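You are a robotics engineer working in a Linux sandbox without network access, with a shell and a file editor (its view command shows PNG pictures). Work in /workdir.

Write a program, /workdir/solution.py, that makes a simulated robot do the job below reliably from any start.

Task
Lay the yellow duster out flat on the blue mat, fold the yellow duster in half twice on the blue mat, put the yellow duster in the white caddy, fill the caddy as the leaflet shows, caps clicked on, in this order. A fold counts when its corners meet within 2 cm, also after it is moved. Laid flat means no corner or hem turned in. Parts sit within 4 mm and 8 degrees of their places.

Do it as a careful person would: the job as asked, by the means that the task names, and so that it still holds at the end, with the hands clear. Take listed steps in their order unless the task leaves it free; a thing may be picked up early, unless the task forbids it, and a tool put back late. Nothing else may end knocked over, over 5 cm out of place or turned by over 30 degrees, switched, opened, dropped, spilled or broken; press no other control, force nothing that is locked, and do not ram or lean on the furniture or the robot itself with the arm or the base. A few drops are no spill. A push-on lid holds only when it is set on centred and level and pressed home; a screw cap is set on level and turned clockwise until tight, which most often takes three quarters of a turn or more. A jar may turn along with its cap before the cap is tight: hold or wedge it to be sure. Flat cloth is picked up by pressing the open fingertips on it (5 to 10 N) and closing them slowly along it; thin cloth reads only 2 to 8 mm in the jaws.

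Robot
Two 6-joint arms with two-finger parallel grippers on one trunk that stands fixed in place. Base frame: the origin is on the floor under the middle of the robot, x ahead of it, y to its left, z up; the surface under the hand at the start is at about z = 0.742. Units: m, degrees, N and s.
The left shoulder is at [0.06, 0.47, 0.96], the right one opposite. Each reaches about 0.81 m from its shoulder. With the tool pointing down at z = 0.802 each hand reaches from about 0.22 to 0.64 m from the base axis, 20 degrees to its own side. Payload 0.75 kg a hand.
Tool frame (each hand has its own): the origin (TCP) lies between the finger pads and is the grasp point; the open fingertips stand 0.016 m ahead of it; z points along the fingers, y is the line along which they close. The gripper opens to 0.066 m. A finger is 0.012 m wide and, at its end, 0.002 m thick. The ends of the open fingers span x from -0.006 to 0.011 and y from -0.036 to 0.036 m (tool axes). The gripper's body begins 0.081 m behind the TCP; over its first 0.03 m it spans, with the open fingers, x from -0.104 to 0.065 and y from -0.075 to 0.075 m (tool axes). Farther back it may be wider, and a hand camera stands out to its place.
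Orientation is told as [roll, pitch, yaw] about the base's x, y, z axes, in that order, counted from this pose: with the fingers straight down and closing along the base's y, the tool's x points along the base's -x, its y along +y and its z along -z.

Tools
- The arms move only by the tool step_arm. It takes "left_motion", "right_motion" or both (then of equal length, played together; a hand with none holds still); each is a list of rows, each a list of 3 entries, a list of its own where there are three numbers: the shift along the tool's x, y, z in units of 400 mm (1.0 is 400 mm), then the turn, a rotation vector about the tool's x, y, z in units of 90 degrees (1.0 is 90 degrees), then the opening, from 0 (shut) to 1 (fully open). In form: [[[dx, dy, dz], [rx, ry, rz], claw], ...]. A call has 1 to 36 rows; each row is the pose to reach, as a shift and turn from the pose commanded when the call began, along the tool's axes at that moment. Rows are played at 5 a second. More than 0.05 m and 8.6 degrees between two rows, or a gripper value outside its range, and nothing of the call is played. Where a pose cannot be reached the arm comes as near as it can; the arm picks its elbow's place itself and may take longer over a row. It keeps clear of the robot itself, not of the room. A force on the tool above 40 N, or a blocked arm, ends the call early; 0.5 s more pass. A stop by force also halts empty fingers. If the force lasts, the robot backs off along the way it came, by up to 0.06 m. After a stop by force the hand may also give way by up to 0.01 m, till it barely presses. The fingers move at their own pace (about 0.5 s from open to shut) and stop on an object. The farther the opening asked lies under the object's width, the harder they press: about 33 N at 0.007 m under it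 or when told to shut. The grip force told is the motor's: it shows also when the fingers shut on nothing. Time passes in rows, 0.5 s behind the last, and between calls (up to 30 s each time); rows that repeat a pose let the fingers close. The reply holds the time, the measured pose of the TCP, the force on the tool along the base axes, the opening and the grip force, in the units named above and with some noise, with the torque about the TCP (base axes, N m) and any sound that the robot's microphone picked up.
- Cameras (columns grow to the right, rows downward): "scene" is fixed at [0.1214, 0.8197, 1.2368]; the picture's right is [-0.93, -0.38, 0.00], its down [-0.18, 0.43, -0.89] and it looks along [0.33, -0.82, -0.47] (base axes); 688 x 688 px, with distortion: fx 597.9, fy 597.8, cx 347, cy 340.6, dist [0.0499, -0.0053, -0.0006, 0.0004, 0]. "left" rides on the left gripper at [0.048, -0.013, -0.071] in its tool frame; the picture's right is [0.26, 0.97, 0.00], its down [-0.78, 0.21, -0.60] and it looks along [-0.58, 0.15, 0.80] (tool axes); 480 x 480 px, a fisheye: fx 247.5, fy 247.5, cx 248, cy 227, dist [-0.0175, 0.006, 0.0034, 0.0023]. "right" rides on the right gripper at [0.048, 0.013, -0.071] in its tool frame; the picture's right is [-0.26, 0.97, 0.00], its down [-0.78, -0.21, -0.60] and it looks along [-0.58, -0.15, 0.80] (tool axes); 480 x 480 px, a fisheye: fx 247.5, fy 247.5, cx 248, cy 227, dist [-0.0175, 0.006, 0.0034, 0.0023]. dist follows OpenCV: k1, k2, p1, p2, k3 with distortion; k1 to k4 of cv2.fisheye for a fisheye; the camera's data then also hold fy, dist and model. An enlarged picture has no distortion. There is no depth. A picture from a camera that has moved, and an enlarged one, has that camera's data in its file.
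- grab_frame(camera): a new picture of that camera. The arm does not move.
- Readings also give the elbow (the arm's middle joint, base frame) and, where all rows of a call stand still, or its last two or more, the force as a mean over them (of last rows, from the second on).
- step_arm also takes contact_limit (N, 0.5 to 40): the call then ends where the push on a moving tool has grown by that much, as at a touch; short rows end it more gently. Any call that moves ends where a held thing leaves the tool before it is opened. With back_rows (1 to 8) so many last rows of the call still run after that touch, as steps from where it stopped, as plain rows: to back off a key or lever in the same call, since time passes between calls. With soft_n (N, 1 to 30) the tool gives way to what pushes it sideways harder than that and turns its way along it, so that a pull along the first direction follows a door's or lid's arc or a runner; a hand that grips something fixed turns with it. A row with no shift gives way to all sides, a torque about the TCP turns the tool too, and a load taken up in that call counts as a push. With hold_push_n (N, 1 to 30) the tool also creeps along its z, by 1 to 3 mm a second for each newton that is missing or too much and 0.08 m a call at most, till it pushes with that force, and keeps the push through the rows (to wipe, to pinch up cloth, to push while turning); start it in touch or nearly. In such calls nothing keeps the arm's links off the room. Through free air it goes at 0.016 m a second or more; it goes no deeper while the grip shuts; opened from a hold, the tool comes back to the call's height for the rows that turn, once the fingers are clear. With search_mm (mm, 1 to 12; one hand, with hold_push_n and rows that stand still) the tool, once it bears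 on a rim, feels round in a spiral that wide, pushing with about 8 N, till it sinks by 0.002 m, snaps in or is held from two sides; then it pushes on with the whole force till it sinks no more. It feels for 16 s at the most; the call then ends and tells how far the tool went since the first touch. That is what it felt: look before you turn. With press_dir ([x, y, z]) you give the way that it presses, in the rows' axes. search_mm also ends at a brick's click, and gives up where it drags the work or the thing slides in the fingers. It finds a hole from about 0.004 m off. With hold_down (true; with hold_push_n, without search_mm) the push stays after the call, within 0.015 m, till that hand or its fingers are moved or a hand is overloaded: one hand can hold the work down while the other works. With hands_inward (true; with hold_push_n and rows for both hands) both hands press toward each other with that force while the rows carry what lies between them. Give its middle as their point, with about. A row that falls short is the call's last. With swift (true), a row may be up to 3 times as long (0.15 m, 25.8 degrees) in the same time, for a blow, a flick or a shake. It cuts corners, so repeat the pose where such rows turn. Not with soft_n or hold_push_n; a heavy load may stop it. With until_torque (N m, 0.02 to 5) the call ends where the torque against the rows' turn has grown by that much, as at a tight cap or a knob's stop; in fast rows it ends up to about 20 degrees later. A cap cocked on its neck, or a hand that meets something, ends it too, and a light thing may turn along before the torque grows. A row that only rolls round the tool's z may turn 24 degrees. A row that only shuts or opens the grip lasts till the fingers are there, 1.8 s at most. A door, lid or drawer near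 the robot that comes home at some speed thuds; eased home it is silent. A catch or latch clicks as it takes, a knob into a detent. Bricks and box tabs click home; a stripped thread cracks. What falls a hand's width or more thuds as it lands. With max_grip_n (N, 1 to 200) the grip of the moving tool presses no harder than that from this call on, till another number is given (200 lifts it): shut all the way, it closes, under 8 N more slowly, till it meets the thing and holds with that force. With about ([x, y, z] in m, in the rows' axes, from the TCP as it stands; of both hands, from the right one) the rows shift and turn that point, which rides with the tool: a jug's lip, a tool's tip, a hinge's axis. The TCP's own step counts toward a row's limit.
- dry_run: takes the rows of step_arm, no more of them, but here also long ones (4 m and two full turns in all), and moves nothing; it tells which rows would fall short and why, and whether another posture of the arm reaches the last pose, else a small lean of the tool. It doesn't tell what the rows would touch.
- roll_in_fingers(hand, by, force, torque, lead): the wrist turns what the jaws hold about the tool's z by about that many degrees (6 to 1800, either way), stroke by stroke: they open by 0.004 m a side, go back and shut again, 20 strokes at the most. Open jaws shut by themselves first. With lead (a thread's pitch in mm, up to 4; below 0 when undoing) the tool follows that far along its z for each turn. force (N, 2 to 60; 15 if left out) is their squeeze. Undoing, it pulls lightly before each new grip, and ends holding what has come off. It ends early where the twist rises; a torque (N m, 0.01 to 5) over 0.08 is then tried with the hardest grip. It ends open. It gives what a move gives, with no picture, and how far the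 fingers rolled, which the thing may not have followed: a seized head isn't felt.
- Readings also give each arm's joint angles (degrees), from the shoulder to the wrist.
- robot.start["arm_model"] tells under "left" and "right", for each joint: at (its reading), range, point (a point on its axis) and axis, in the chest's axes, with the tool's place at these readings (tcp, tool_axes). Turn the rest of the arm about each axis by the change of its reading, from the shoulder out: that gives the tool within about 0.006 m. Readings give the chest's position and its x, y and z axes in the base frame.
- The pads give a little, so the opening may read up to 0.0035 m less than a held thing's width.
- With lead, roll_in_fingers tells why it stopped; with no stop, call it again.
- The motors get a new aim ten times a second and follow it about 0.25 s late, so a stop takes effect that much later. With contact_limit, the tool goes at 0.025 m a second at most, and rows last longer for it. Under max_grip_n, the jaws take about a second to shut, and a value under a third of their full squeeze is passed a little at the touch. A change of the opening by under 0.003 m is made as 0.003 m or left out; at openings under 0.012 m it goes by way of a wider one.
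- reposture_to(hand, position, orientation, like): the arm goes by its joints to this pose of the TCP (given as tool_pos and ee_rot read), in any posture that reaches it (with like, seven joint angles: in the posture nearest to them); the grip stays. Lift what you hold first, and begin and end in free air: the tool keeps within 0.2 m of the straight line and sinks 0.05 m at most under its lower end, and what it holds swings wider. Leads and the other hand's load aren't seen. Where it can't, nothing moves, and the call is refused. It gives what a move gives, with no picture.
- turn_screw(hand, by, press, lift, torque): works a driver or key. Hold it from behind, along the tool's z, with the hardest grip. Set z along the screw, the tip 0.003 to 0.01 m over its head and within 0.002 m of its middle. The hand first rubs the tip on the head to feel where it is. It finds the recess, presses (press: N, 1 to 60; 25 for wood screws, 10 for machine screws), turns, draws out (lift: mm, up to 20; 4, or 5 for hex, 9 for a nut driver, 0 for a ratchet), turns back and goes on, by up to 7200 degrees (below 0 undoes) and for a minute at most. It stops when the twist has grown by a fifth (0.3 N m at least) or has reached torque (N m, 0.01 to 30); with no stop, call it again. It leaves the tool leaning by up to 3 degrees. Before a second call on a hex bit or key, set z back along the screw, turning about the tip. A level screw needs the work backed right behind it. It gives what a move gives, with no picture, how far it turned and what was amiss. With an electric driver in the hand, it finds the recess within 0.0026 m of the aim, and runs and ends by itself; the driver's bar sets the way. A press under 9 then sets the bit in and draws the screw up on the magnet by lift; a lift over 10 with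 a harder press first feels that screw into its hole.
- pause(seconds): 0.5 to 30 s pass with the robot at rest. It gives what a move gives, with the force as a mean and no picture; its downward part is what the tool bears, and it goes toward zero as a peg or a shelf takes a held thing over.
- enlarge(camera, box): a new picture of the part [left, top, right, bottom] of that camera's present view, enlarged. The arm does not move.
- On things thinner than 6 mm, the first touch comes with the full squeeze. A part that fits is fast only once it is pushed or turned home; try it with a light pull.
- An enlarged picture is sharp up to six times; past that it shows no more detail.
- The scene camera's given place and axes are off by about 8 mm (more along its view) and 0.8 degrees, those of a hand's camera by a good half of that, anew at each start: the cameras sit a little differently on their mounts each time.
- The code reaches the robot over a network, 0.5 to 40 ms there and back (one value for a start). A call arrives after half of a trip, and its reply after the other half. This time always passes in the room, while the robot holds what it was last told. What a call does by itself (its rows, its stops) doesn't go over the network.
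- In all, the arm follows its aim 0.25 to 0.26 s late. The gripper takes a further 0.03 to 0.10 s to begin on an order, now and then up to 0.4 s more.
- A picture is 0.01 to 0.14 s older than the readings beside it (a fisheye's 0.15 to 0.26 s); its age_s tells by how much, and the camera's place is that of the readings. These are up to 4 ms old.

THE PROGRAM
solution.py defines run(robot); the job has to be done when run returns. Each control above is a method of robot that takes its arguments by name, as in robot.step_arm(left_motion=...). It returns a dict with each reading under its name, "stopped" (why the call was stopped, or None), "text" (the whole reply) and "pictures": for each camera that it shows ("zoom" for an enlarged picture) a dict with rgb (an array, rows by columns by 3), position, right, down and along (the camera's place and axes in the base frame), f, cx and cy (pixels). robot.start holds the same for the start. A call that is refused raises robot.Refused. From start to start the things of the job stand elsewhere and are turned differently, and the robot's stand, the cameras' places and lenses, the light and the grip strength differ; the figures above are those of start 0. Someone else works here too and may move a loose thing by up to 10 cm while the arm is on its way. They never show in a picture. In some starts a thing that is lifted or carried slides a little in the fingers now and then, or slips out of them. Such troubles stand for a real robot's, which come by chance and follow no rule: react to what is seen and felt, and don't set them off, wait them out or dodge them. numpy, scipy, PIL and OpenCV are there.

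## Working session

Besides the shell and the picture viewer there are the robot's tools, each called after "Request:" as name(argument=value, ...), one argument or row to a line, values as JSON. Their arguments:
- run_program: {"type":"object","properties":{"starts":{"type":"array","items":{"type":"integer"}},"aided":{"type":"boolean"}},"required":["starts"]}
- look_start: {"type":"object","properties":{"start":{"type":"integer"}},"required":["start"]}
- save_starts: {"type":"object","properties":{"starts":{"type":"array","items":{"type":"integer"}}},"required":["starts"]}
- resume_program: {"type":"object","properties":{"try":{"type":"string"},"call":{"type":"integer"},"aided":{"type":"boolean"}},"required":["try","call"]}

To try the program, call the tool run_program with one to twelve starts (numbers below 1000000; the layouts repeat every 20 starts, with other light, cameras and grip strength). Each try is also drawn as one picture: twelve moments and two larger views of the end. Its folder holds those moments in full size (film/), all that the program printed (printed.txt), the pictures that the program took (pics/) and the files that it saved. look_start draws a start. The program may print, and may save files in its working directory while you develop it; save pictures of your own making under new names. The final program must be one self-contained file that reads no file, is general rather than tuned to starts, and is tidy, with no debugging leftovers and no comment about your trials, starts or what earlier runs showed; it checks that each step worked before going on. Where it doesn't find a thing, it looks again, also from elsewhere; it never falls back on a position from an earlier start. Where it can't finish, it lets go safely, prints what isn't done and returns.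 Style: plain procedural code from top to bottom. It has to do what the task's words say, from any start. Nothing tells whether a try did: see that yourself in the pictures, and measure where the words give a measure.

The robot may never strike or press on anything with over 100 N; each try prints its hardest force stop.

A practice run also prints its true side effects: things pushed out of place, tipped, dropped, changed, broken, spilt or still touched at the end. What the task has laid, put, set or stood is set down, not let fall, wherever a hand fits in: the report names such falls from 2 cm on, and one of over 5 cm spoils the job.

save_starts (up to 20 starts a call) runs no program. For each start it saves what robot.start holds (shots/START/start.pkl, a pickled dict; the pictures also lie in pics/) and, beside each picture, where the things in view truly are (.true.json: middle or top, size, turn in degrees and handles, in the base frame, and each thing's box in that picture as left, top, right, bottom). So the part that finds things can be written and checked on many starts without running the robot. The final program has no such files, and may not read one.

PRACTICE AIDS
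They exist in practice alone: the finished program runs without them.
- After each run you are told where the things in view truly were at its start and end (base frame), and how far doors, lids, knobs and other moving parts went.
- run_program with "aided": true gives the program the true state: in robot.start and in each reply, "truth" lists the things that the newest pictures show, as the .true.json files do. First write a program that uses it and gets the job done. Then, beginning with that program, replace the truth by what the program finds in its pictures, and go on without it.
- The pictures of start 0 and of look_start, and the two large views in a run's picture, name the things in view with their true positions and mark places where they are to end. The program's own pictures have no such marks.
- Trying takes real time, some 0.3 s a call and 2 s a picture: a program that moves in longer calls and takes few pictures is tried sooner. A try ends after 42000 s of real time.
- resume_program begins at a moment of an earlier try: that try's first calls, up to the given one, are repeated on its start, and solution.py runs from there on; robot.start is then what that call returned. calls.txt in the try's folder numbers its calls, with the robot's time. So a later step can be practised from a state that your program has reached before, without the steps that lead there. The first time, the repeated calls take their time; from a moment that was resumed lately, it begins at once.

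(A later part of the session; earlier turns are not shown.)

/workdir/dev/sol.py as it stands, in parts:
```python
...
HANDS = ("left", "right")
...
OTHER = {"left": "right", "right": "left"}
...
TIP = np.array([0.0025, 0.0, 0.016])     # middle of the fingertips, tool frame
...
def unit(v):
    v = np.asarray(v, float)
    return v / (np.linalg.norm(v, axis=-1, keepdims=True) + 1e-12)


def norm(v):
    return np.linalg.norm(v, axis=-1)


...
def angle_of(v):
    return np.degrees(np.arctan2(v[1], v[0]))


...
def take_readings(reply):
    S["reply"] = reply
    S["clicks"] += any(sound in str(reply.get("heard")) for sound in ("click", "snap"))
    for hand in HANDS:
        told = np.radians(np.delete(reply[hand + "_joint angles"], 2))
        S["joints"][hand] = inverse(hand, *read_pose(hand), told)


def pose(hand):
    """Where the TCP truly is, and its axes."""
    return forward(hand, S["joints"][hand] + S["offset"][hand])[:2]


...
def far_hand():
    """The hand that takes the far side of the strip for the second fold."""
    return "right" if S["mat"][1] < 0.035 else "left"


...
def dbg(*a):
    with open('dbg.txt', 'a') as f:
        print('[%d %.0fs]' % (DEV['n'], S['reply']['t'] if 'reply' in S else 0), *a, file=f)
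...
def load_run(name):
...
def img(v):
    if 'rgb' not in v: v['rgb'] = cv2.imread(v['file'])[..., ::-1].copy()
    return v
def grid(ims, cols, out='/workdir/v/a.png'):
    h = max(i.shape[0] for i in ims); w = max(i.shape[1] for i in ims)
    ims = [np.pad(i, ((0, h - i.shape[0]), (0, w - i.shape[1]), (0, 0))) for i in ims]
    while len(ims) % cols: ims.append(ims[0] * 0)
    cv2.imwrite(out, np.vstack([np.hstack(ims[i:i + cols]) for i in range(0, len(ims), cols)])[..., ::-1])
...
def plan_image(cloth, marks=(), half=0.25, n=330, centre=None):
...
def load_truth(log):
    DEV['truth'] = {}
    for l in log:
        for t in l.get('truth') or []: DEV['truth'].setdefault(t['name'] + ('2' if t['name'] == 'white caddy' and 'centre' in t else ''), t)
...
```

```bash
cd /workdir && cat dev/pk1.py dev/plyshow.py; python3 - <<'E'
import pickle,glob
log,st=pickle.load(open(glob.glob('/workdir/runs/041_*4560')[0]+'/log.pkl','rb'))
for l in log[::-1]:
    t=[x for x in l.get('truth') or [] if x['name']=='yellow duster']
    if t: print(t[0]); break
E
```

```text
import sys,glob,os,re
sys.path.insert(0,'/workdir/dev')
from sol import *
pat,tag,n,cols=sys.argv[1],sys.argv[2],int(sys.argv[3]),int(sys.argv[4]); ims=[]
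for d in sorted(glob.glob('/workdir/runs/'+pat)):
    log,views=load_run(os.path.basename(d)); load_truth(log)
    orders=[(int(m[1]),eval(m[2])) for m in re.finditer(r'\[(\d+) \d+s\] ORDER (.*)',open(d+'/dbg.txt').read())]
    for f in sorted(glob.glob(d+'/cloth_*.pkl')):
        c=pickle.load(open(f,'rb'))
        if c['tag']!=tag: continue
        c['views']=[img(v) for v in views if v['n'] in c['views']]; k=c['views'][0]['n']
        C=c.pop('true')[[o for m,o in orders if m<k][-1]]; c['tips']=[]; o=c['outline']; c['outline']=o[:0]
        im=plan_image(c,(),0.11,n); ce=c['centre']
        for i,p in enumerate(C):
            q=(int((ce[1]+.11-p[1])/.22*n),int((ce[0]+.11-p[0])/.22*n)); cv2.circle(im,q,1,(0,0,0),-1); cv2.putText(im,str(i+1),(q[0]+2,q[1]-2),0,0.35,(255,0,0),1)
        near,far=by_nearness(c['box']); u=unit(near['left']-near['right']); w=unit(far['left']-near['left']); a=(o-near['right'])@u; b=(o-near['right'])@w
        ext=lambda s,lo,hi,t: np.ptp(t[(s>s.max()-hi)&(s<s.max()-lo)])*1000
        cv2.putText(im,'%s n%d e2 %d,%d'%(d[-4:],k,*((C[2]-C[1])[:2]*1000)),(3,12),0,0.42,(255,255,255),1)
        cv2.putText(im,'x %d %d y %d %d'%(ext(a,.015,.03,b),ext(a,.11,.125,b),ext(-b,.02,.035,a),ext(-b,.07,.09,a)),(3,n-5),0,0.42,(255,255,255),1); ims.append(im)
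grid(ims,cols)
import sys,glob,os,re
sys.path.insert(0,'/workdir/dev')
from sol import *
# plan views of close-ups: plyshow.py pattern tag camera n cols [skip]; true corners digits 1..4 = bottom..top
pat,tag,cam,n,cols=sys.argv[1],sys.argv[2],sys.argv[3],int(sys.argv[4]),int(sys.argv[5]); skip=int(sys.argv[6]) if len(sys.argv)>6 else 0
first=os.environ.get('FIRST'); ims=[]
for d in sorted(sum([glob.glob('/workdir/runs/'+p) for p in pat.split(',')],[])):
    log,views=load_run(os.path.basename(d)); load_truth(log)
    orders=[(int(m[1]),eval(m[2])) for m in re.finditer(r'\[(\d+) \d+s\] ORDER (.*)',open(d+'/dbg.txt').read())]; last=-99
    for v in views:
        if v.get('tag')==tag and cam in (v['camera'],'both'):
            skipit=first and v['n']-last<15; last=v['n']
            if skipit: continue
            img(v); C=to_mine([t for t in v['truth'] if t['name']=='yellow duster'][0]['own_corners'])[[o for k,o in orders if k<v['n']][-1]]
            c,sides=v['at'],v['sides']; s=np.sign(sides[1][1]); g=np.linspace(0.07,-0.025,n)
            P=np.stack([*np.meshgrid(c[0]+g,c[1]-s*g[::-int(s)],indexing='ij'),np.full((n,n),c[2])],-1)
            im=np.ascontiguousarray(sample(v['rgb'],project(v,P)))
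            px=lambda p:(int((P[0,0,1]-p[1])/0.095*n),int((P[0,0,0]-p[0])/0.095*n))
            if v['top'] is not None: cv2.drawMarker(im,px(v['top']),(255,0,0),0,11)
            for o in v['lower']: cv2.circle(im,px(o),4,(255,255,255),1)
            for i,p in enumerate(C):
                q=px(on_plane(v,project(v,p),c[2])[0]); cv2.circle(im,q,1,(0,0,0),-1); cv2.putText(im,str(i+1),(q[0]+2,q[1]-2),0,0.4,(0,0,0),1)
            cv2.putText(im,'%s n%d'%(d[-4:],v['n']),(3,12),0,0.42,(255,255,255),1); ims.append(im)
print(len(ims)); grid(ims[skip:skip+cols*(1300//n)],cols)
{'name': 'yellow duster', 'centre': [0.402, -0.314, 0.752], 'corners': [[0.482, -0.372, 0.774], [0.473, -0.233, 0.749], [0.317, -0.246, 0.757], [0.343, -0.4, 0.754]], 'top_z': 0.778, 'own_corners': [[0.317, -0.246, 0.757], [0.319, -0.246, 0.758], [0.315, -0.272, 0.771], [0.323, -0.267, 0.746]], 'lies_open': 0.26}
```

```bash
cd /workdir && python3 dev/pk1.py '041_*' fold2 300 5
```

```text
(no output)
```

View /workdir/v/a.png

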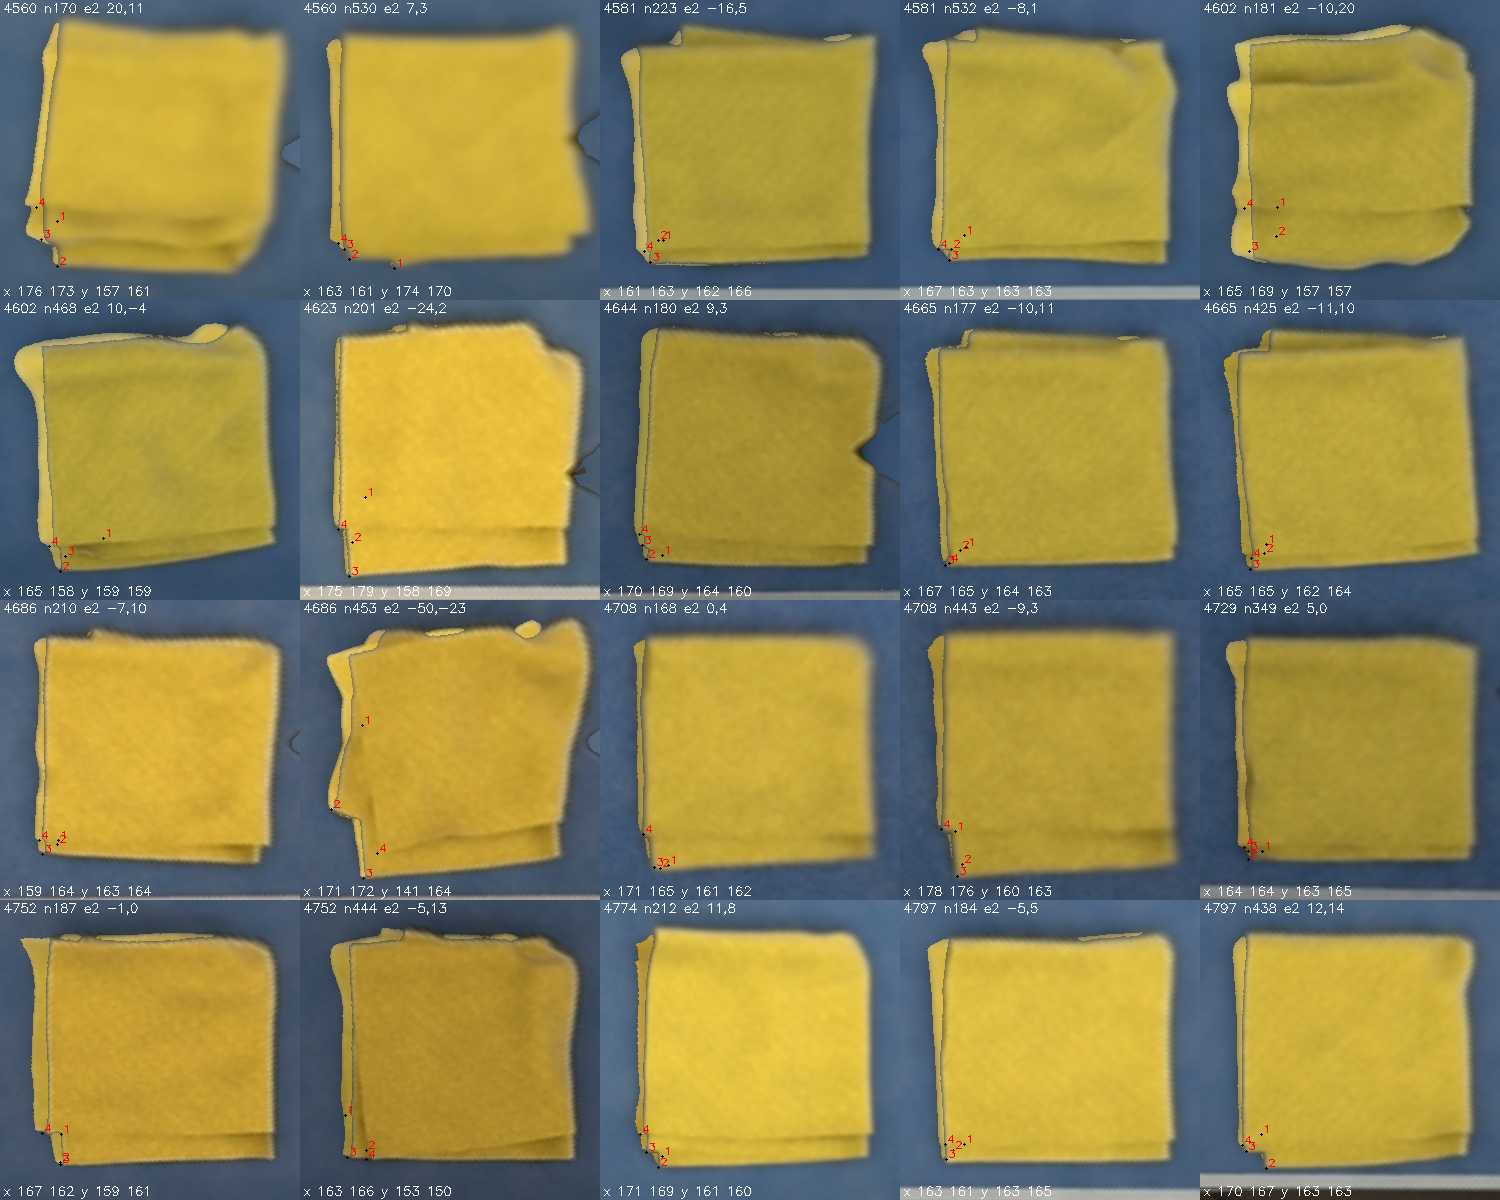

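```bash
cd /workdir && cat > dev/pk5.py <<'E'
import sys,glob,os,re
sys.path.insert(0,'/workdir/dev')
from sol import *
# hidden corners against where the hands ended
for d in sorted(glob.glob('/workdir/runs/'+sys.argv[1])):
    log,views=load_run(os.path.basename(d)); load_truth(log); L={l['n']:l for l in log}
    for l in open(d+'/dbg.txt'):
        t=re.match(r'\[(\d+) (\d+)s\] (.*)',l)
        if not t: continue
        n,s,r=t.groups(); n=int(n)
        if r.startswith('ORDER'): order=eval(r[6:])
        m=re.match(r'T (\w+) ([\d.]+) (\[[^\]]*\]) (\[\[.*\]\])',r)
        if r.startswith('nip'): nipn=n; w=[float(x[1])*1000 for x in re.findall(r"\('(\w)', \d+, -?\d+, ([\d.]+)",r)]
        if m and m[1]=='ALIGNED': A=np.array(eval(m[4]))[order]
        if m and m[1]=='down':
            take_readings(L[n]); tips={h:(pose(h)[0]+pose(h)[1]@TIP)*1000 for h in HANDS}; ax={h:pose(h)[1][:,2] for h in HANDS}
            take_readings(L[nipn]); t0={h:(pose(h)[0]+pose(h)[1]@TIP)*1000 for h in HANDS}
        if m and m[1]=='FOLD2':
            C=np.array(eval(m[4]))[order]; o=far_hand(); i=OTHER[o]; N,Cc=tips[i],tips[o]; f=lambda v:'%4d %4d'%(v[0],v[1])
            mid=(A[1]+A[2])/2; u=unit((A[2]-A[1])[:2])
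            print(d[-4:],o[0],'w',min(w),'N',f(N),'C-N',f(Cc-N),'| B1-N',f(C[1]-N),'| B2-N',f(C[2]-N),'| e',f(C[2]-C[1]),'| sum',int(C[1][1]+C[2][1]-2*N[1]),'| len',int(norm(A[2]-A[1])),'sag',int((t0[i]-mid)[0]),'offN %d offC %d'%((t0[i]-mid)[:2]@u,(t0[o]-mid)[:2]@u),'span',int(norm(t0[i]-t0[o])),'ang %.0f'%(angle_of(u)-90),np.round(ax[i],1)[:2],np.round(ax[o],1)[:2])
E
python3 dev/pk5.py '041_*'
```

```text
4560 r w 1.8 N  328  -98 C-N  132    0 | B1-N  -20  137 | B2-N    0  149 | e   20   12 | sum 287 | len 316 sag -6 offN -6 offC 0 span 134 ang 0 [0.7 0. ] [0.3 0.1]
4560 r w 2.8 N  318  -98 C-N  141    1 | B1-N  -14  136 | B2-N   -7  140 | e    7    4 | sum 276 | len 317 sag 11 offN -3 offC 5 span 139 ang 1 [ 0.6 -0. ] [0.2 0.1]
4581 l w 3.2 N  377   -2 C-N  144    0 | B1-N    4  132 | B2-N  -11  138 | e  -16    6 | sum 270 | len 319 sag 9 offN -3 offC -5 span 143 ang 0 [0.5 0.1] [ 0.3 -0.2]
4581 l w 2.2 N  373    0 C-N  143    0 | B1-N    0  138 | B2-N   -7  140 | e   -8    2 | sum 279 | len 315 sag 5 offN 2 offC -1 span 143 ang -1 [0.7 0.1] [ 0.4 -0.1]
4602 l w 2.0 N  326    0 C-N  131    1 | B1-N    2  120 | B2-N   -7  140 | e  -10   20 | sum 261 | len 317 sag -8 offN 8 offC -2 span 133 ang 0 [0.7 0. ] [0.3 0. ]
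4602 l w 3.9 N  312    0 C-N  134    0 | B1-N  -33  124 | B2-N  -22  120 | e   11   -4 | sum 244 | len 306 sag 15 offN 9 offC 4 span 134 ang 1 [0.5 0.1] [0.2 0. ]
4623 r w 2.3 N  368  -97 C-N  142   -2 | B1-N    2  141 | B2-N  -22  143 | e  -25    2 | sum 285 | len 320 sag 11 offN -3 offC 3 span 138 ang 1 [ 0.6 -0.1] [0.2 0.1]
4644 r w 3.9 N  326 -100 C-N  140    1 | B1-N   -8  138 | B2-N    1  141 | e   10    3 | sum 279 | len 319 sag 7 offN -4 offC 3 span 140 ang 1 [0.6 0. ] [0.2 0.1]
4665 l w 4.8999999999999995 N  311    0 C-N  138   -1 | B1-N   -4  128 | B2-N  -15  139 | e  -11   11 | sum 267 | len 316 sag 6 offN 4 offC -5 span 140 ang -1 [0.5 0.1] [0.2 0. ]
4665 l w 3.9 N  311    0 C-N  142    0 | B1-N   -5  125 | B2-N  -17  135 | e  -12   10 | sum 261 | len 318 sag 6 offN 3 offC 0 span 142 ang -1 [0.5 0. ] [0.2 0. ]
4686 r w 2.2 N  329  -98 C-N  147    1 | B1-N    7  130 | B2-N    0  141 | e   -7   11 | sum 272 | len 315 sag 3 offN -1 offC 7 span 145 ang -0 [ 0.6 -0. ] [0.3 0.1]
4686 r w 2.2 N  328  -99 C-N  153   13 | B1-N   33  149 | B2-N  -17  125 | e  -51  -24 | sum 274 | len 315 sag 1 offN 1 offC 3 span 148 ang -1 [ 0.6 -0. ] [0.3 0.1]
4708 r w 2.5 N  304  -99 C-N  147    0 | B1-N  -16  137 | B2-N  -15  141 | e    1    4 | sum 278 | len 317 sag 4 offN 0 offC 3 span 146 ang -1 [ 0.5 -0. ] [0.2 0.1]
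4708 r w 2.2 N  305 -101 C-N  151    6 | B1-N  -10  136 | B2-N  -19  140 | e   -9    4 | sum 276 | len 317 sag 3 offN -2 offC 5 span 151 ang -1 [ 0.5 -0. ] [0.2 0.1]
4729 r w 1.9 N  320  -97 C-N  152   -1 | B1-N   -6  137 | B2-N    0  137 | e    6    0 | sum 274 | len 315 sag 1 offN -2 offC 1 span 153 ang -1 [0.6 0. ] [0.3 0.1]
4752 l w 2.3 N  311   -1 C-N  142    0 | B1-N  -11  131 | B2-N  -13  131 | e   -2    0 | sum 262 | len 319 sag 7 offN 2 offC 4 span 144 ang -1 [0.5 0.1] [0.2 0. ]
4752 l w 2.4 N  311    0 C-N  137   -1 | B1-N   -3  127 | B2-N   -8  140 | e   -5   13 | sum 267 | len 320 sag 6 offN 3 offC 2 span 142 ang -1 [0.5 0.1] [0.2 0. ]
4774 r w 2.4 N  315  -99 C-N  140    1 | B1-N  -16  130 | B2-N   -5  139 | e   11    9 | sum 270 | len 318 sag 7 offN -1 offC 0 span 141 ang 1 [ 0.5 -0. ] [0.2 0.1]
4797 r w 4.0 N  321  -99 C-N  145    2 | B1-N   -4  131 | B2-N  -10  136 | e   -6    5 | sum 268 | len 318 sag 6 offN -2 offC 3 span 143 ang -1 [ 0.6 -0. ] [0.3 0.1]
4797 r w 2.0 N  316 -100 C-N  147    2 | B1-N  -19  127 | B2-N   -7  142 | e   12   15 | sum 269 | len 318 sag 3 offN -2 offC 1 span 143 ang -3 [ 0.6 -0. ] [0.3 0.1]
```

```bash
cd /workdir && cat > dev/zs.py <<'E'
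import sys,glob,re,numpy as np
for d in sorted(glob.glob('/workdir/runs/'+sys.argv[1])):
    line=''
    L=open(d+'/dbg.txt').read().split('\n'); orders=[eval(l[l.index('ORDER')+6:]) for l in L if ' ORDER ' in l]; k=-1
    for l in L:
        m=re.match(r'\[(\d+) (\d+)s\] T (\w+) ([\d.]+) (\[[^\]]*\]) (\[\[.*\]\])',l)
        if m and m[3] in sys.argv[2].split(','):
            if m[3]=='FLAT': k+=1; print(line); line=d[-4:]
            if k>=0 and k<len(orders): line+=' %s(%s) %s'%(m[3][:2]+m[3][-1],m[1],','.join('%d'%z for z in np.array(eval(m[6]))[orders[k]][:,2]))
    print(line)
E
python3 dev/zs.py '041_*' FLAT,FOLD1,ALIGNED,FOLD2,patted,EVEN2,swept,TRAY | grep -v '^$'; python3 dev/pk3.py 2>&1 | head -3; cat dev/pk3.py
```

```text
4560 FLT(106) 5,1,10,10 FO1(120) 7,1,1,12 ALD(135) 9,1,1,5 FO2(171) 1,3,1,15 EV2(202) 1,1,3,11 swt(207) 1,1,3,11 TRY(216) 4,4,6,16
4560 FLT(474) 1,3,15,9 FO1(488) 4,1,1,9 ALD(503) 3,1,1,8 FO2(531) 1,1,1,14 pad(555) 1,1,3,9 EV2(558) 1,1,3,9 swt(564) 1,1,3,6 TRY(573) 4,15,16,29
4581 FLT(161) 1,13,6,5 FO1(175) 5,4,1,6 ALD(196) 5,3,1,7 FO2(224) 1,5,1,11 pad(237) 1,1,1,4 EV2(240) 1,1,1,4 swt(246) 1,1,1,6 TRY(255) 4,5,4,9
4581 FLT(470) 6,2,1,1 FO1(484) 8,1,1,4 ALD(507) 8,1,1,3 FO2(533) 1,1,2,6 pad(549) 1,1,1,2 EV2(552) 1,1,1,2 swt(557) 1,1,1,2 TRY(566) 4,4,4,6
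4602 FLT(114) 6,1,2,9 FO1(128) 14,1,1,13 ALD(156) 12,1,1,15 FO2(182) 1,17,1,20 EV2(225) 1,4,2,10 swt(230) 1,4,1,10 TRY(239) 4,7,4,19 pad(267) 4,9,5,14
4602 FLT(373) 1,1,1,1 FO1(387) 3,14,3,2 ALD(433) 2,3,1,12 FO2(469) 2,1,6,8 EV2(481) 2,1,3,6 swt(487) 1,1,1,6 TRY(496) 4,4,6,12
4623 FLT(141) 8,1,2,1 FO1(155) 7,4,3,3 ALD(171) 7,1,2,4 FO2(202) 1,1,3,3 EV2(224) 1,1,3,3 swt(229) 1,1,3,3 TRY(238) 4,4,7,7
4644 FLT(116) 12,2,1,1 FO1(130) 9,1,5,2 ALD(145) 7,1,4,5 FO2(181) 1,4,7,7 pad(196) 1,4,7,8 EV2(199) 1,4,7,8 swt(205) 1,4,8,8 TRY(214) 4,8,13,13 pad(246) 4,6,8,10
4644 FLT(356) 1,11,1,1 FO1(378) 4,1,12,4 ALD(433) 4,1,11,3
4665 FLT(106) 1,1,1,4 FO1(120) 4,2,1,9 ALD(142) 6,1,1,6 FO2(178) 1,2,2,9 pad(200) 1,2,1,6 EV2(203) 1,2,1,6 swt(209) 1,2,1,7 TRY(218) 4,6,4,10
4665 FLT(369) 2,1,3,6 FO1(383) 3,1,3,10 ALD(398) 4,1,3,10 FO2(426) 2,4,4,13 EV2(437) 1,3,1,7 swt(443) 1,3,2,10 TRY(452) 5,7,7,13
4686 FLT(160) 8,11,1,1 FO1(173) 6,1,8,5 ALD(193) 6,1,8,6 FO2(211) 1,3,7,7 EV2(222) 1,3,7,7 swt(227) 1,3,10,8 TRY(236) 4,11,15,9
4686 FLT(383) 11,1,2,3 FO1(397) 8,11,4,6 ALD(411) 8,7,4,7 FO2(454) 1,1,4,7 pad(475) 1,1,4,6 EV2(478) 1,1,4,6 swt(484) 1,1,4,4 TRY(493) 4,24,11,7
4708 FLT(106) 5,1,1,1 FO1(120) 8,1,1,3 ALD(141) 7,1,1,3 FO2(169) 1,2,3,6 pad(196) 1,2,1,4 EV2(199) 1,2,1,4 swt(204) 1,2,1,3 TRY(213) 4,6,4,8 pad(248) 4,6,4,8
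4708 FLT(383) 1,1,1,1 FO1(397) 7,11,1,2 ALD(418) 5,4,1,2 FO2(444) 1,1,2,4 pad(467) 1,1,1,3 EV2(470) 1,1,1,3 swt(476) 1,1,1,3 TRY(485) 6,4,4,9
4729 FLT(288) 1,8,1,6 FO1(302) 3,1,15,8 ALD(325) 4,1,11,10 FO2(350) 2,6,17,17 pad(370) 1,3,10,12 EV2(373) 1,3,10,12 swt(379) 1,4,14,12 TRY(388) 4,9,21,15 pad(402) 4,7,21,23
4752 FLT(114) 5,4,1,1 FO1(128) 8,1,1,2 ALD(150) 6,1,1,2 FO2(188) 1,1,2,5 EV2(208) 1,1,1,4 swt(213) 1,1,1,5 TRY(222) 4,4,4,10
4752 FLT(371) 11,10,1,11 FO1(385) 7,1,6,12 ALD(407) 5,1,6,11 FO2(445) 1,1,4,14 pad(471) 1,1,4,12 EV2(474) 1,1,4,12 swt(479) 1,1,5,15 TRY(488) 4,5,11,22 pad(514) 4,5,8,19
4774 FLT(157) 12,8,1,6 FO1(171) 11,1,5,8 ALD(185) 8,1,4,8 FO2(213) 1,8,7,13 pad(226) 1,6,8,13 EV2(229) 1,6,8,13 swt(234) 1,6,10,15 TRY(245) 4,9,14,19
4774 FLT(463) 1,1,1,1 FO1(485) 4,1,10,2 ALD(534) 4,1,10,4
4797 FLT(113) 1,1,2,1 FO1(126) 2,1,4,3 ALD(148) 2,1,3,4 FO2(185) 1,3,6,6 pad(197) 1,3,5,6 EV2(200) 1,3,5,6 swt(205) 1,1,5,6 TRY(214) 4,6,9,11
4797 FLT(364) 2,3,10,10 FO1(377) 4,2,1,8 ALD(411) 4,1,1,8 FO2(439) 1,2,2,6 EV2(452) 1,1,2,9 swt(457) 1,1,2,10 TRY(466) 4,6,8,14
Traceback (most recent call last):
  File "/workdir/dev/pk3.py", line 6, in <module>
    for d in sum([sorted(glob.glob('/workdir/runs/'+p)) for p in sys.argv[1].split(',')],[]):
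import sys,glob,os,re
sys.path.insert(0,'/workdir/dev')
from sol import *
# pk3.py pattern(s) first_tag count size cols : the peeks from each peek with that tag on
ims=[]
for d in sum([sorted(glob.glob('/workdir/runs/'+p)) for p in sys.argv[1].split(',')],[]):
    txt=open(d+'/dbg.txt').read(); fs=sorted(glob.glob(d+'/peek_*.png')); ns=[int(f[-8:-4]) for f in fs]
    for m in re.finditer(r'\[(\d+) \d+s\] P '+sys.argv[2],txt):
        i=np.searchsorted(ns,int(m[1]))
        for f in fs[i:i+int(sys.argv[3])]:
            im=cv2.resize(cv2.imread(f)[...,::-1],(int(sys.argv[4]),)*2,interpolation=cv2.INTER_AREA).copy(); cv2.putText(im,d[-4:],(3,im.shape[0]-5),0,0.5,(255,0,0),1); ims.append(im)
grid(ims,int(sys.argv[5]))
```

```bash
cd /workdir && cat > dev/flatshow.py <<'E'
import sys,glob,os,re
sys.path.insert(0,'/workdir/dev')
from sol import *
# flatshow.py pattern size cols [filter starts]: the four corners of every accepted flat, enlarged
ims=[]; n=int(sys.argv[2])
for d in sorted(glob.glob('/workdir/runs/'+sys.argv[1])):
    log,views=load_run(os.path.basename(d)); load_truth(log)
    for f in sorted(glob.glob(d+'/cloth_*.pkl')):
        c=pickle.load(open(f,'rb'))
        if c['tag']!='flat': continue
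        c['views']=[img(v) for v in views if v['n'] in c['views']]; k=c['views'][0]['n']; C=c['true']
        side=norm(C-np.roll(C,1,0)); o=c['outline']; gaps=[norm(o-p).min() for p in c['corners']]
        print(d[-4:],k,c['open'],round(c['share'],3),(side*1000).round(),'mine',(norm(c['corners']-np.roll(c['corners'],1,0))*1000).round(),'round',np.round(np.array(gaps)*1000),'box',np.round([norm(o-p).min()*1000 for p in c['box']]),'ang',[int(min(c['tips'],key=lambda t:norm(t['at']-p))['angle']) for p in c['corners']])
        if side.min()<float(sys.argv[4]):
            c['tips']=[]
            for p in c['corners']:
                im=plan_image(c,[p],0.04,n,p+0.015*unit(c['centre']-p)); cv2.putText(im,'%s %d'%(d[-4:],k),(3,12),0,0.42,(255,255,255),1); ims.append(im)
grid(ims,int(sys.argv[3]))
E
python3 dev/flatshow.py '041_*' 300 4 0.306
```

```text
4560 105 0.99 1.0 [318. 315. 307. 315.] mine [306. 320. 319. 309.] round [4. 5. 6. 1.] box [ 4.  5.  7. 12.] ang [88, 90, 90, 89]
4560 473 0.98 1.013 [289. 310. 302. 312.] mine [314. 305. 322. 317.] round [4. 6. 7. 2.] box [18.  8.  8.  6.] ang [96, 80, 106, 76]
4581 160 0.99 1.019 [315. 315. 311. 310.] mine [313. 311. 314. 321.] round [3. 5. 7. 3.] box [10. 11. 10.  8.] ang [89, 105, 110, 93]
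4581 469 0.97 0.981 [316. 312. 315. 306.] mine [308. 308. 308. 315.] round [2. 7. 2. 5.] box [18.  5. 14.  7.] ang [84, 88, 86, 91]
4602 113 1.0 1.013 [316. 312. 317. 317.] mine [316. 314. 317. 318.] round [4. 4. 4. 8.] box [ 5.  6.  4. 10.] ang [91, 86, 98, 97]
4602 372 0.95 0.994 [299. 293. 312. 300.] mine [313. 306. 322. 304.] round [4. 7. 8. 4.] box [14.  8. 10.  7.] ang [106, 102, 100, 89]
4623 140 1.0 1.029 [315. 316. 318. 318.] mine [321. 316. 316. 319.] round [4. 3. 6. 6.] box [6. 8. 7. 9.] ang [90, 83, 95, 95]
4644 115 0.97 0.991 [316. 316. 311. 310.] mine [315. 305. 309. 317.] round [3. 2. 4. 6.] box [ 4. 12.  6.  7.] ang [95, 92, 91, 110]
4644 355 1.0 1.019 [309. 313. 318. 315.] mine [322. 320. 315. 310.] round [5. 4. 7. 5.] box [ 5. 10. 13.  9.] ang [96, 80, 102, 89]
4665 105 0.99 1.005 [317. 310. 313. 317.] mine [315. 318. 306. 313.] round [3. 7. 3. 2.] box [ 6. 10. 10.  3.] ang [91, 90, 104, 81]
4665 368 1.0 1.012 [317. 317. 314. 313.] mine [314. 316. 315. 318.] round [3. 6. 4. 2.] box [4. 7. 8. 7.] ang [94, 90, 91, 74]
4686 159 0.97 1.016 [309. 313. 312. 311.] mine [319. 312. 310. 317.] round [6. 1. 4. 8.] box [ 7.  5. 10. 12.] ang [81, 77, 101, 103]
4686 382 0.97 0.988 [313. 317. 305. 315.] mine [321. 314. 308. 318.] round [7. 4. 7. 6.] box [ 8. 10.  8.  6.] ang [89, 80, 97, 86]
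4708 105 1.0 1.019 [313. 315. 316. 316.] mine [315. 314. 313. 315.] round [3. 1. 5. 5.] box [ 7.  3. 10.  9.] ang [90, 82, 106, 96]
4708 382 0.98 1.009 [315. 315. 314. 316.] mine [314. 318. 317. 312.] round [5. 4. 5. 2.] box [ 4.  6.  9. 10.] ang [85, 82, 96, 94]
4729 287 0.98 1.013 [316. 310. 315. 315.] mine [316. 320. 320. 312.] round [5. 7. 5. 4.] box [ 5.  7. 10.  8.] ang [91, 93, 104, 78]
4752 113 1.0 1.014 [317. 316. 317. 317.] mine [316. 315. 318. 318.] round [5. 3. 6. 6.] box [7. 6. 8. 7.] ang [93, 85, 97, 92]
4752 370 0.96 0.99 [310. 308. 316. 317.] mine [315. 304. 307. 318.] round [5. 3. 4. 4.] box [ 5. 18. 12.  8.] ang [97, 90, 100, 94]
4774 156 0.97 0.982 [307. 313. 315. 317.] mine [317. 309. 306. 315.] round [4. 1. 3. 6.] box [11.  4.  6.  7.] ang [85, 73, 87, 99]
4774 462 0.98 0.989 [313. 315. 315. 311.] mine [313. 309. 314. 318.] round [4. 6. 5. 5.] box [ 8. 14. 10.  3.] ang [80, 102, 103, 88]
4797 112 0.99 1.01 [315. 316. 317. 317.] mine [316. 315. 317. 314.] round [3. 4. 5. 8.] box [ 3.  6.  7. 11.] ang [86, 87, 101, 89]
4797 363 0.97 0.993 [315. 314. 311. 309.] mine [304. 312. 317. 308.] round [3. 2. 5. 1.] box [ 3.  6.  8. 14.] ang [84, 88, 87, 84]
```

View /workdir/v/a.png

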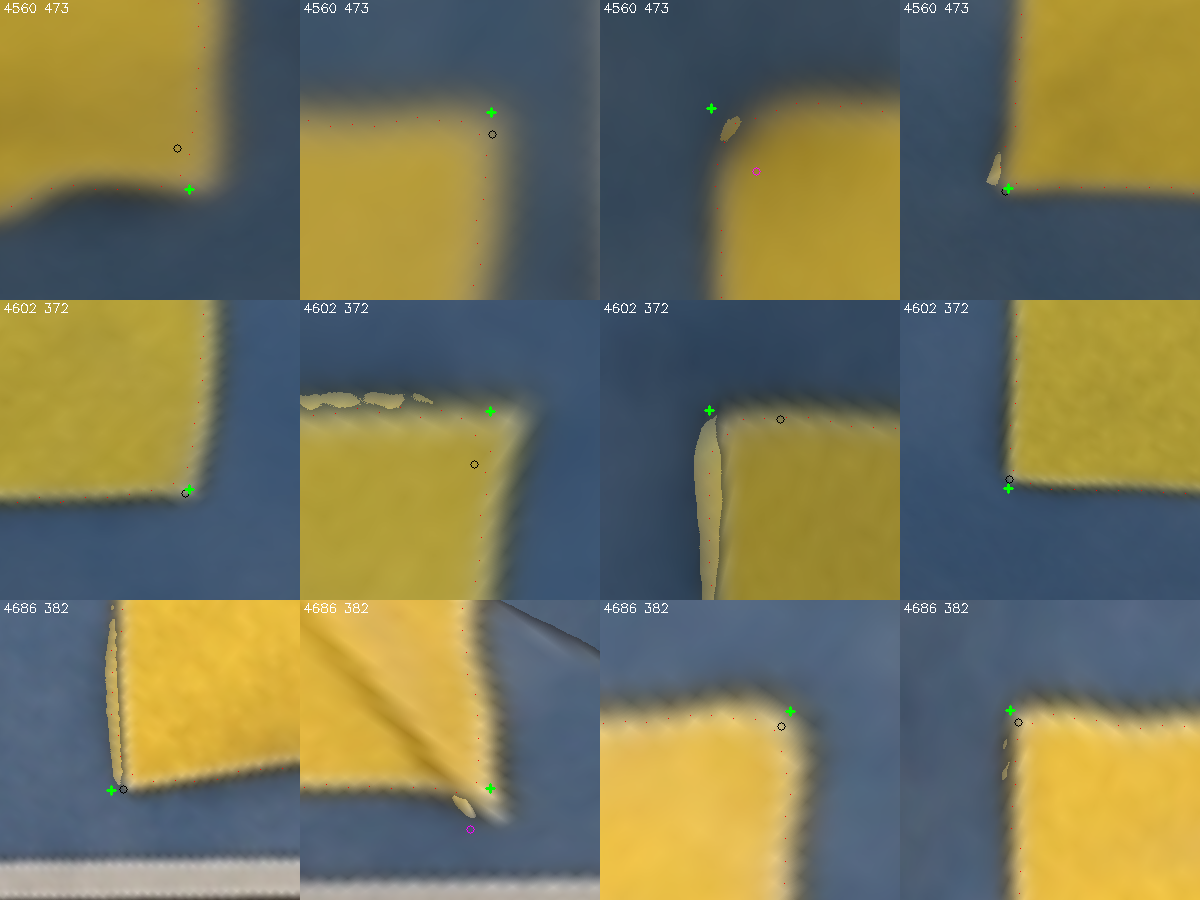

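```bash
cd /workdir && for s in 4560 4602; do f=$(ls -d runs/041_*$s)/dbg.txt; awk '/ T FLAT/{c++} c==1' $f | sed -n '1,22p' | cut -c1-230; echo; done; grep -h STOP runs/041_*/dbg.txt | cut -c1-200 | head -20
```

```text
[106 159s] T FLAT 0.99 [315, 307, 315, 318, 445, 443] [[605, -168, 1], [606, 147, 10], [299, 154, 10], [288, -161, 5]]
[106 159s] ORDER [3, 0, 1, 2]
[110 168s] nip ('l', 18, -92, 0.0023, 22.1, [-3.0, 2.0, -7.0]) ('r', 18, 88, 0.0023, 22.2, [-4.0, -3.0, -6.0])
[112 172s] P hang w 0.0023 f 21.7 F [4.2, -4.5, 0.1] miss [-1.4, -0.5, -0.8]
[112 172s] T hang 0.11 [313, 52, 317, 49, 317, 321] [[252, -184, 21], [267, 129, 25], [222, 130, 51], [219, -187, 57]]
[114 176s] P down w 0.0023 f 22.0 F [-6.1, 3.6, 0.7] miss [1.6, -1.1, 2.3]
[114 176s] T down 0.48 [316, 11, 318, 7, 315, 319] [[337, -184, 1], [337, 132, 1], [335, 131, 12], [335, -187, 7]]
[120 181s] T FOLD1 0.52 [316, 11, 318, 7, 315, 319] [[337, -184, 1], [337, 132, 1], [335, 131, 12], [335, -187, 7]]
[120 181s] SIZE1 True [163, 321, np.float64(0.518)]
[122 184s] read l [342.0, 128.0] [[324.0, 131.0]]
[123 184s] read r [338.0, -186.0] [[321.0, -185.0]]
[123 184s] T even0 0.52 [316, 11, 318, 7, 315, 319] [[337, -184, 1], [337, 132, 1], [335, 131, 12], [335, -187, 7]]
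[129 190s] stroked ('l', [-18.0, 2.0], [0.0, -0.0], 0, 1) ('r', [-17.0, 2.0], [-0.0, 0.0], 0, 1)
[131 192s] read l [319.0, 131.0] []
[132 192s] read r [320.0, -185.0] []
[132 192s] T even1 0.48 [316, 20, 317, 21, 317, 318] [[337, -184, 1], [337, 132, 1], [317, 132, 5], [318, -185, 9]]
[135 195s] T ALIGNED 0.48 [316, 20, 317, 21, 317, 318] [[337, -184, 1], [337, 132, 1], [317, 132, 5], [318, -185, 9]]
[135 195s] SIZEA True [149, 324, np.float64(0.485)]
[135 195s] CHECKPOINT al0 135
[137 199s] hem [ 0.3205 -0.0272] [ 0.4665 -0.0262] bare 1
[145 206s] stroked ('l', [17.0, 0.0], [-2.0, -2.0], 3, -1)
[147 208s] hem [ 0.322  -0.0272] [ 0.4665 -0.0262] bare 13

[114 178s] T FLAT 1.0 [312, 317, 317, 316, 444, 449] [[598, 246, 2], [286, 243, 9], [291, -74, 6], [608, -70, 1]]
[114 178s] ORDER [2, 3, 0, 1]
[118 188s] nip ('l', 18, -89, 0.0023, 16.1, [-2.0, 1.0, -4.0]) ('r', 18, 91, 0.0023, 17.5, [-3.0, -3.0, -7.0])
[120 193s] P hang w 0.0023 f 16.1 F [4.3, -3.2, -0.3] miss [-1.5, -2.5, 0.8]
[120 193s] T hang 0.08 [50, 314, 43, 316, 317, 320] [[253, 231, 19], [218, 231, 55], [226, -83, 51], [255, -85, 19]]
[122 196s] P down w 0.0023 f 15.9 F [-6.1, 1.0, 1.9] miss [0.7, -0.0, 1.3]
[122 196s] T down 0.48 [12, 317, 12, 318, 317, 318] [[337, 231, 1], [339, 231, 13], [337, -86, 13], [338, -87, 1]]
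[128 202s] T FOLD1 0.5 [12, 317, 13, 318, 317, 318] [[337, 231, 1], [339, 231, 13], [337, -86, 14], [338, -87, 1]]
[128 202s] SIZE1 True [162, 321, np.float64(0.512)]
[130 205s] read l [343.0, 230.0] [[321.0, 232.0]]
[131 205s] read r [343.0, -84.0] [[323.0, -84.0]]
[131 205s] T even0 0.5 [12, 317, 13, 318, 317, 318] [[337, 231, 1], [339, 231, 13], [337, -86, 14], [338, -87, 1]]
[136 211s] stroked ('l', [-22.0, -4.0], [-0.0, -1.0], -1, 1) ('r', [-20.0, -7.0], [-0.0, 0.0], 0, 1)
[138 212s] read l [320.0, 216.0] [[321.0, 232.0]]
[139 212s] read r [327.0, -87.0] []
[139 212s] T even1 0.47 [28, 311, 19, 317, 320, 310] [[336, 230, 1], [318, 221, 20], [325, -90, 15], [338, -87, 1]]
[143 218s] stroked ('l', [1.0, 9.0], [0.0, 0.0], 0, 1) ('r', [-4.0, -4.0], [0.0, 0.0], 1, 1)
[145 220s] read l [319.0, 218.0] [[320.0, 232.0]]
[146 220s] read r [323.0, -87.0] []
[146 220s] T even2 0.47 [26, 314, 20, 317, 321, 312] [[336, 230, 1], [317, 223, 18], [323, -91, 13], [338, -87, 1]]
[151 225s] stroked ('l', [1.0, 7.0], [0.0, -1.0], 0, 0)
[153 226s] read l [320.0, 225.0] []

[64 94s] STOP stopped in row 7 (left hand): the force on the tool changed by as much as was asked; the commanded pose now lies on the row's line, as far along as the tool got
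[278 375s] STOP stopped in row 7 (right hand): the force on the tool changed by as much as was asked; the commanded pose now lies on the row's line, as far along as the tool got
[294 402s] STOP stopped in row 5 (right hand): the force on the tool changed by as much as was asked; the commanded pose now lies on the row's line, as far along as the tool got
[307 424s] STOP stopped in row 3 (right hand): the held thing left the tool; the commanded pose is now the measured one
[316 438s] STOP stopped in row 10 (left hand): the force on the tool changed by as much as was asked; the commanded pose now lies on the row's line, as far along as the tool got
[350 498s] STOP stopped in row 7 (left hand): the force on the tool changed by as much as was asked; the commanded pose now lies on the row's line, as far along as the tool got
[363 522s] STOP stopped in row 3 (left hand): the held thing left the tool; the commanded pose is now the measured one
[372 537s] STOP stopped in row 4 (right hand): the force on the tool changed by as much as was asked; the commanded pose now lies on the row's line, as far along as the tool got
[388 563s] STOP stopped in row 20 (left hand): the force on the tool changed by as much as was asked; the commanded pose now lies on the row's line, as far along as the tool got
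[402 588s] STOP stopped in row 3 (right hand): the held thing left the tool; the commanded pose is now the measured one
[421 621s] STOP stopped in row 3 (left hand): the held thing left the tool; the commanded pose is now the measured one
[430 634s] STOP stopped in row 5 (right hand): the force on the tool changed by as much as was asked; the commanded pose now lies on the row's line, as far along as the tool got
[45 65s] STOP stopped in row 3 (right hand): the held thing left the tool; the commanded pose is now the measured one
[71 110s] STOP stopped in row 7 (left hand): the force on the tool changed by as much as was asked; the commanded pose now lies on the row's line, as far along as the tool got
[118 194s] STOP stopped in row 6 (left hand): the force on the tool changed by as much as was asked; the commanded pose now lies on the row's line, as far along as the tool got
[334 499s] STOP stopped in row 17 (left hand): the force on the tool changed by as much as was asked; the commanded pose now lies on the row's line, as far along as the tool got
[355 539s] STOP stopped in row 23 (left hand): the force on the tool changed by as much as was asked; the commanded pose now lies on the row's line, as far along as the tool got
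[372 572s] STOP stopped in row 10 (left hand): the force on the tool changed by as much as was asked; the commanded pose now lies on the row's line, as far along as the tool got
[421 660s] STOP stopped in row 3 (left hand): the held thing left the tool; the commanded pose is now the measured one
[430 674s] STOP stopped in row 5 (left hand): the force on the tool changed by as much as was asked; the commanded pose now lies on the row's line, as far along as the tool got
```

```bash
cd /workdir && FIRST=1 python3 dev/plyshow.py '041_*' ply4 left 300 5; grep -h STOP runs/041_*/dbg.txt | grep -v "as much as was asked" | grep -v "held thing left" | cut -c1-200; grep STOP runs/041_*/dbg.txt | grep -v "as much as was asked" | grep -v "held thing left" | cut -c1-50; grep -h "SIZE1\|SIZEA" runs/041_*/dbg.txt | sed 's/np.float64//' | awk '{printf "%s %s %s %s | ", $3,$4,$5,$6; if($3=="SIZEA") print ""}'
```

```text
20
[470 688s] STOP stopped in row 3 (right hand): the force on the tool passed its limit at 45 N (the readings are from after the stop); the commanded pose is now the measured one
[400 629s] STOP stopped in row 4 (right hand): the force on the tool passed its limit at 40 N (the readings are from after the stop); the commanded pose is now the measured one
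[279 406s] STOP stopped in row 3 (right hand): the force on the tool passed its limit at 48 N (the readings are from after the stop); the commanded pose is now the measured one
runs/041_start4665/dbg.txt:[470 688s] STOP stopped
runs/041_start4729/dbg.txt:[400 629s] STOP stopped
runs/041_start4774/dbg.txt:[279 406s] STOP stopped
SIZE1 True [163, 321, | SIZEA True [149, 324, | 
SIZE1 True [173, 332, | SIZEA True [161, 325, | 
SIZE1 True [182, 322, | SIZEA True [164, 324, | 
SIZE1 True [184, 324, | SIZEA True [163, 326, | 
SIZE1 True [162, 321, | SIZEA True [151, 321, | 
SIZE1 True [185, 327, | SIZEA True [160, 326, | 
SIZE1 True [179, 326, | SIZEA True [163, 326, | 
SIZE1 True [180, 318, | SIZEA True [163, 318, | 
SIZE1 True [191, 332, | SIZEA False [175, 320, | 
SIZE1 True [181, 318, | SIZEA True [163, 323, | 
SIZE1 True [180, 319, | SIZEA True [162, 323, | 
SIZE1 True [179, 322, | SIZEA True [163, 324, | 
SIZE1 True [181, 323, | SIZEA True [165, 321, | 
SIZE1 True [180, 321, | SIZEA True [162, 324, | 
SIZE1 True [182, 321, | SIZEA True [164, 323, | 
SIZE1 True [182, 320, | SIZEA True [165, 319, | 
SIZE1 True [178, 321, | SIZEA True [162, 322, | 
SIZE1 True [181, 318, | SIZEA True [163, 321, | 
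SIZE1 True [180, 320, | SIZEA True [163, 323, | 
SIZE1 True [183, 325, | SIZEA False [177, 322, | 
SIZE1 True [179, 325, | SIZEA True [166, 324, | 
SIZE1 True [180, 318, | SIZEA True [163, 321, | 
```

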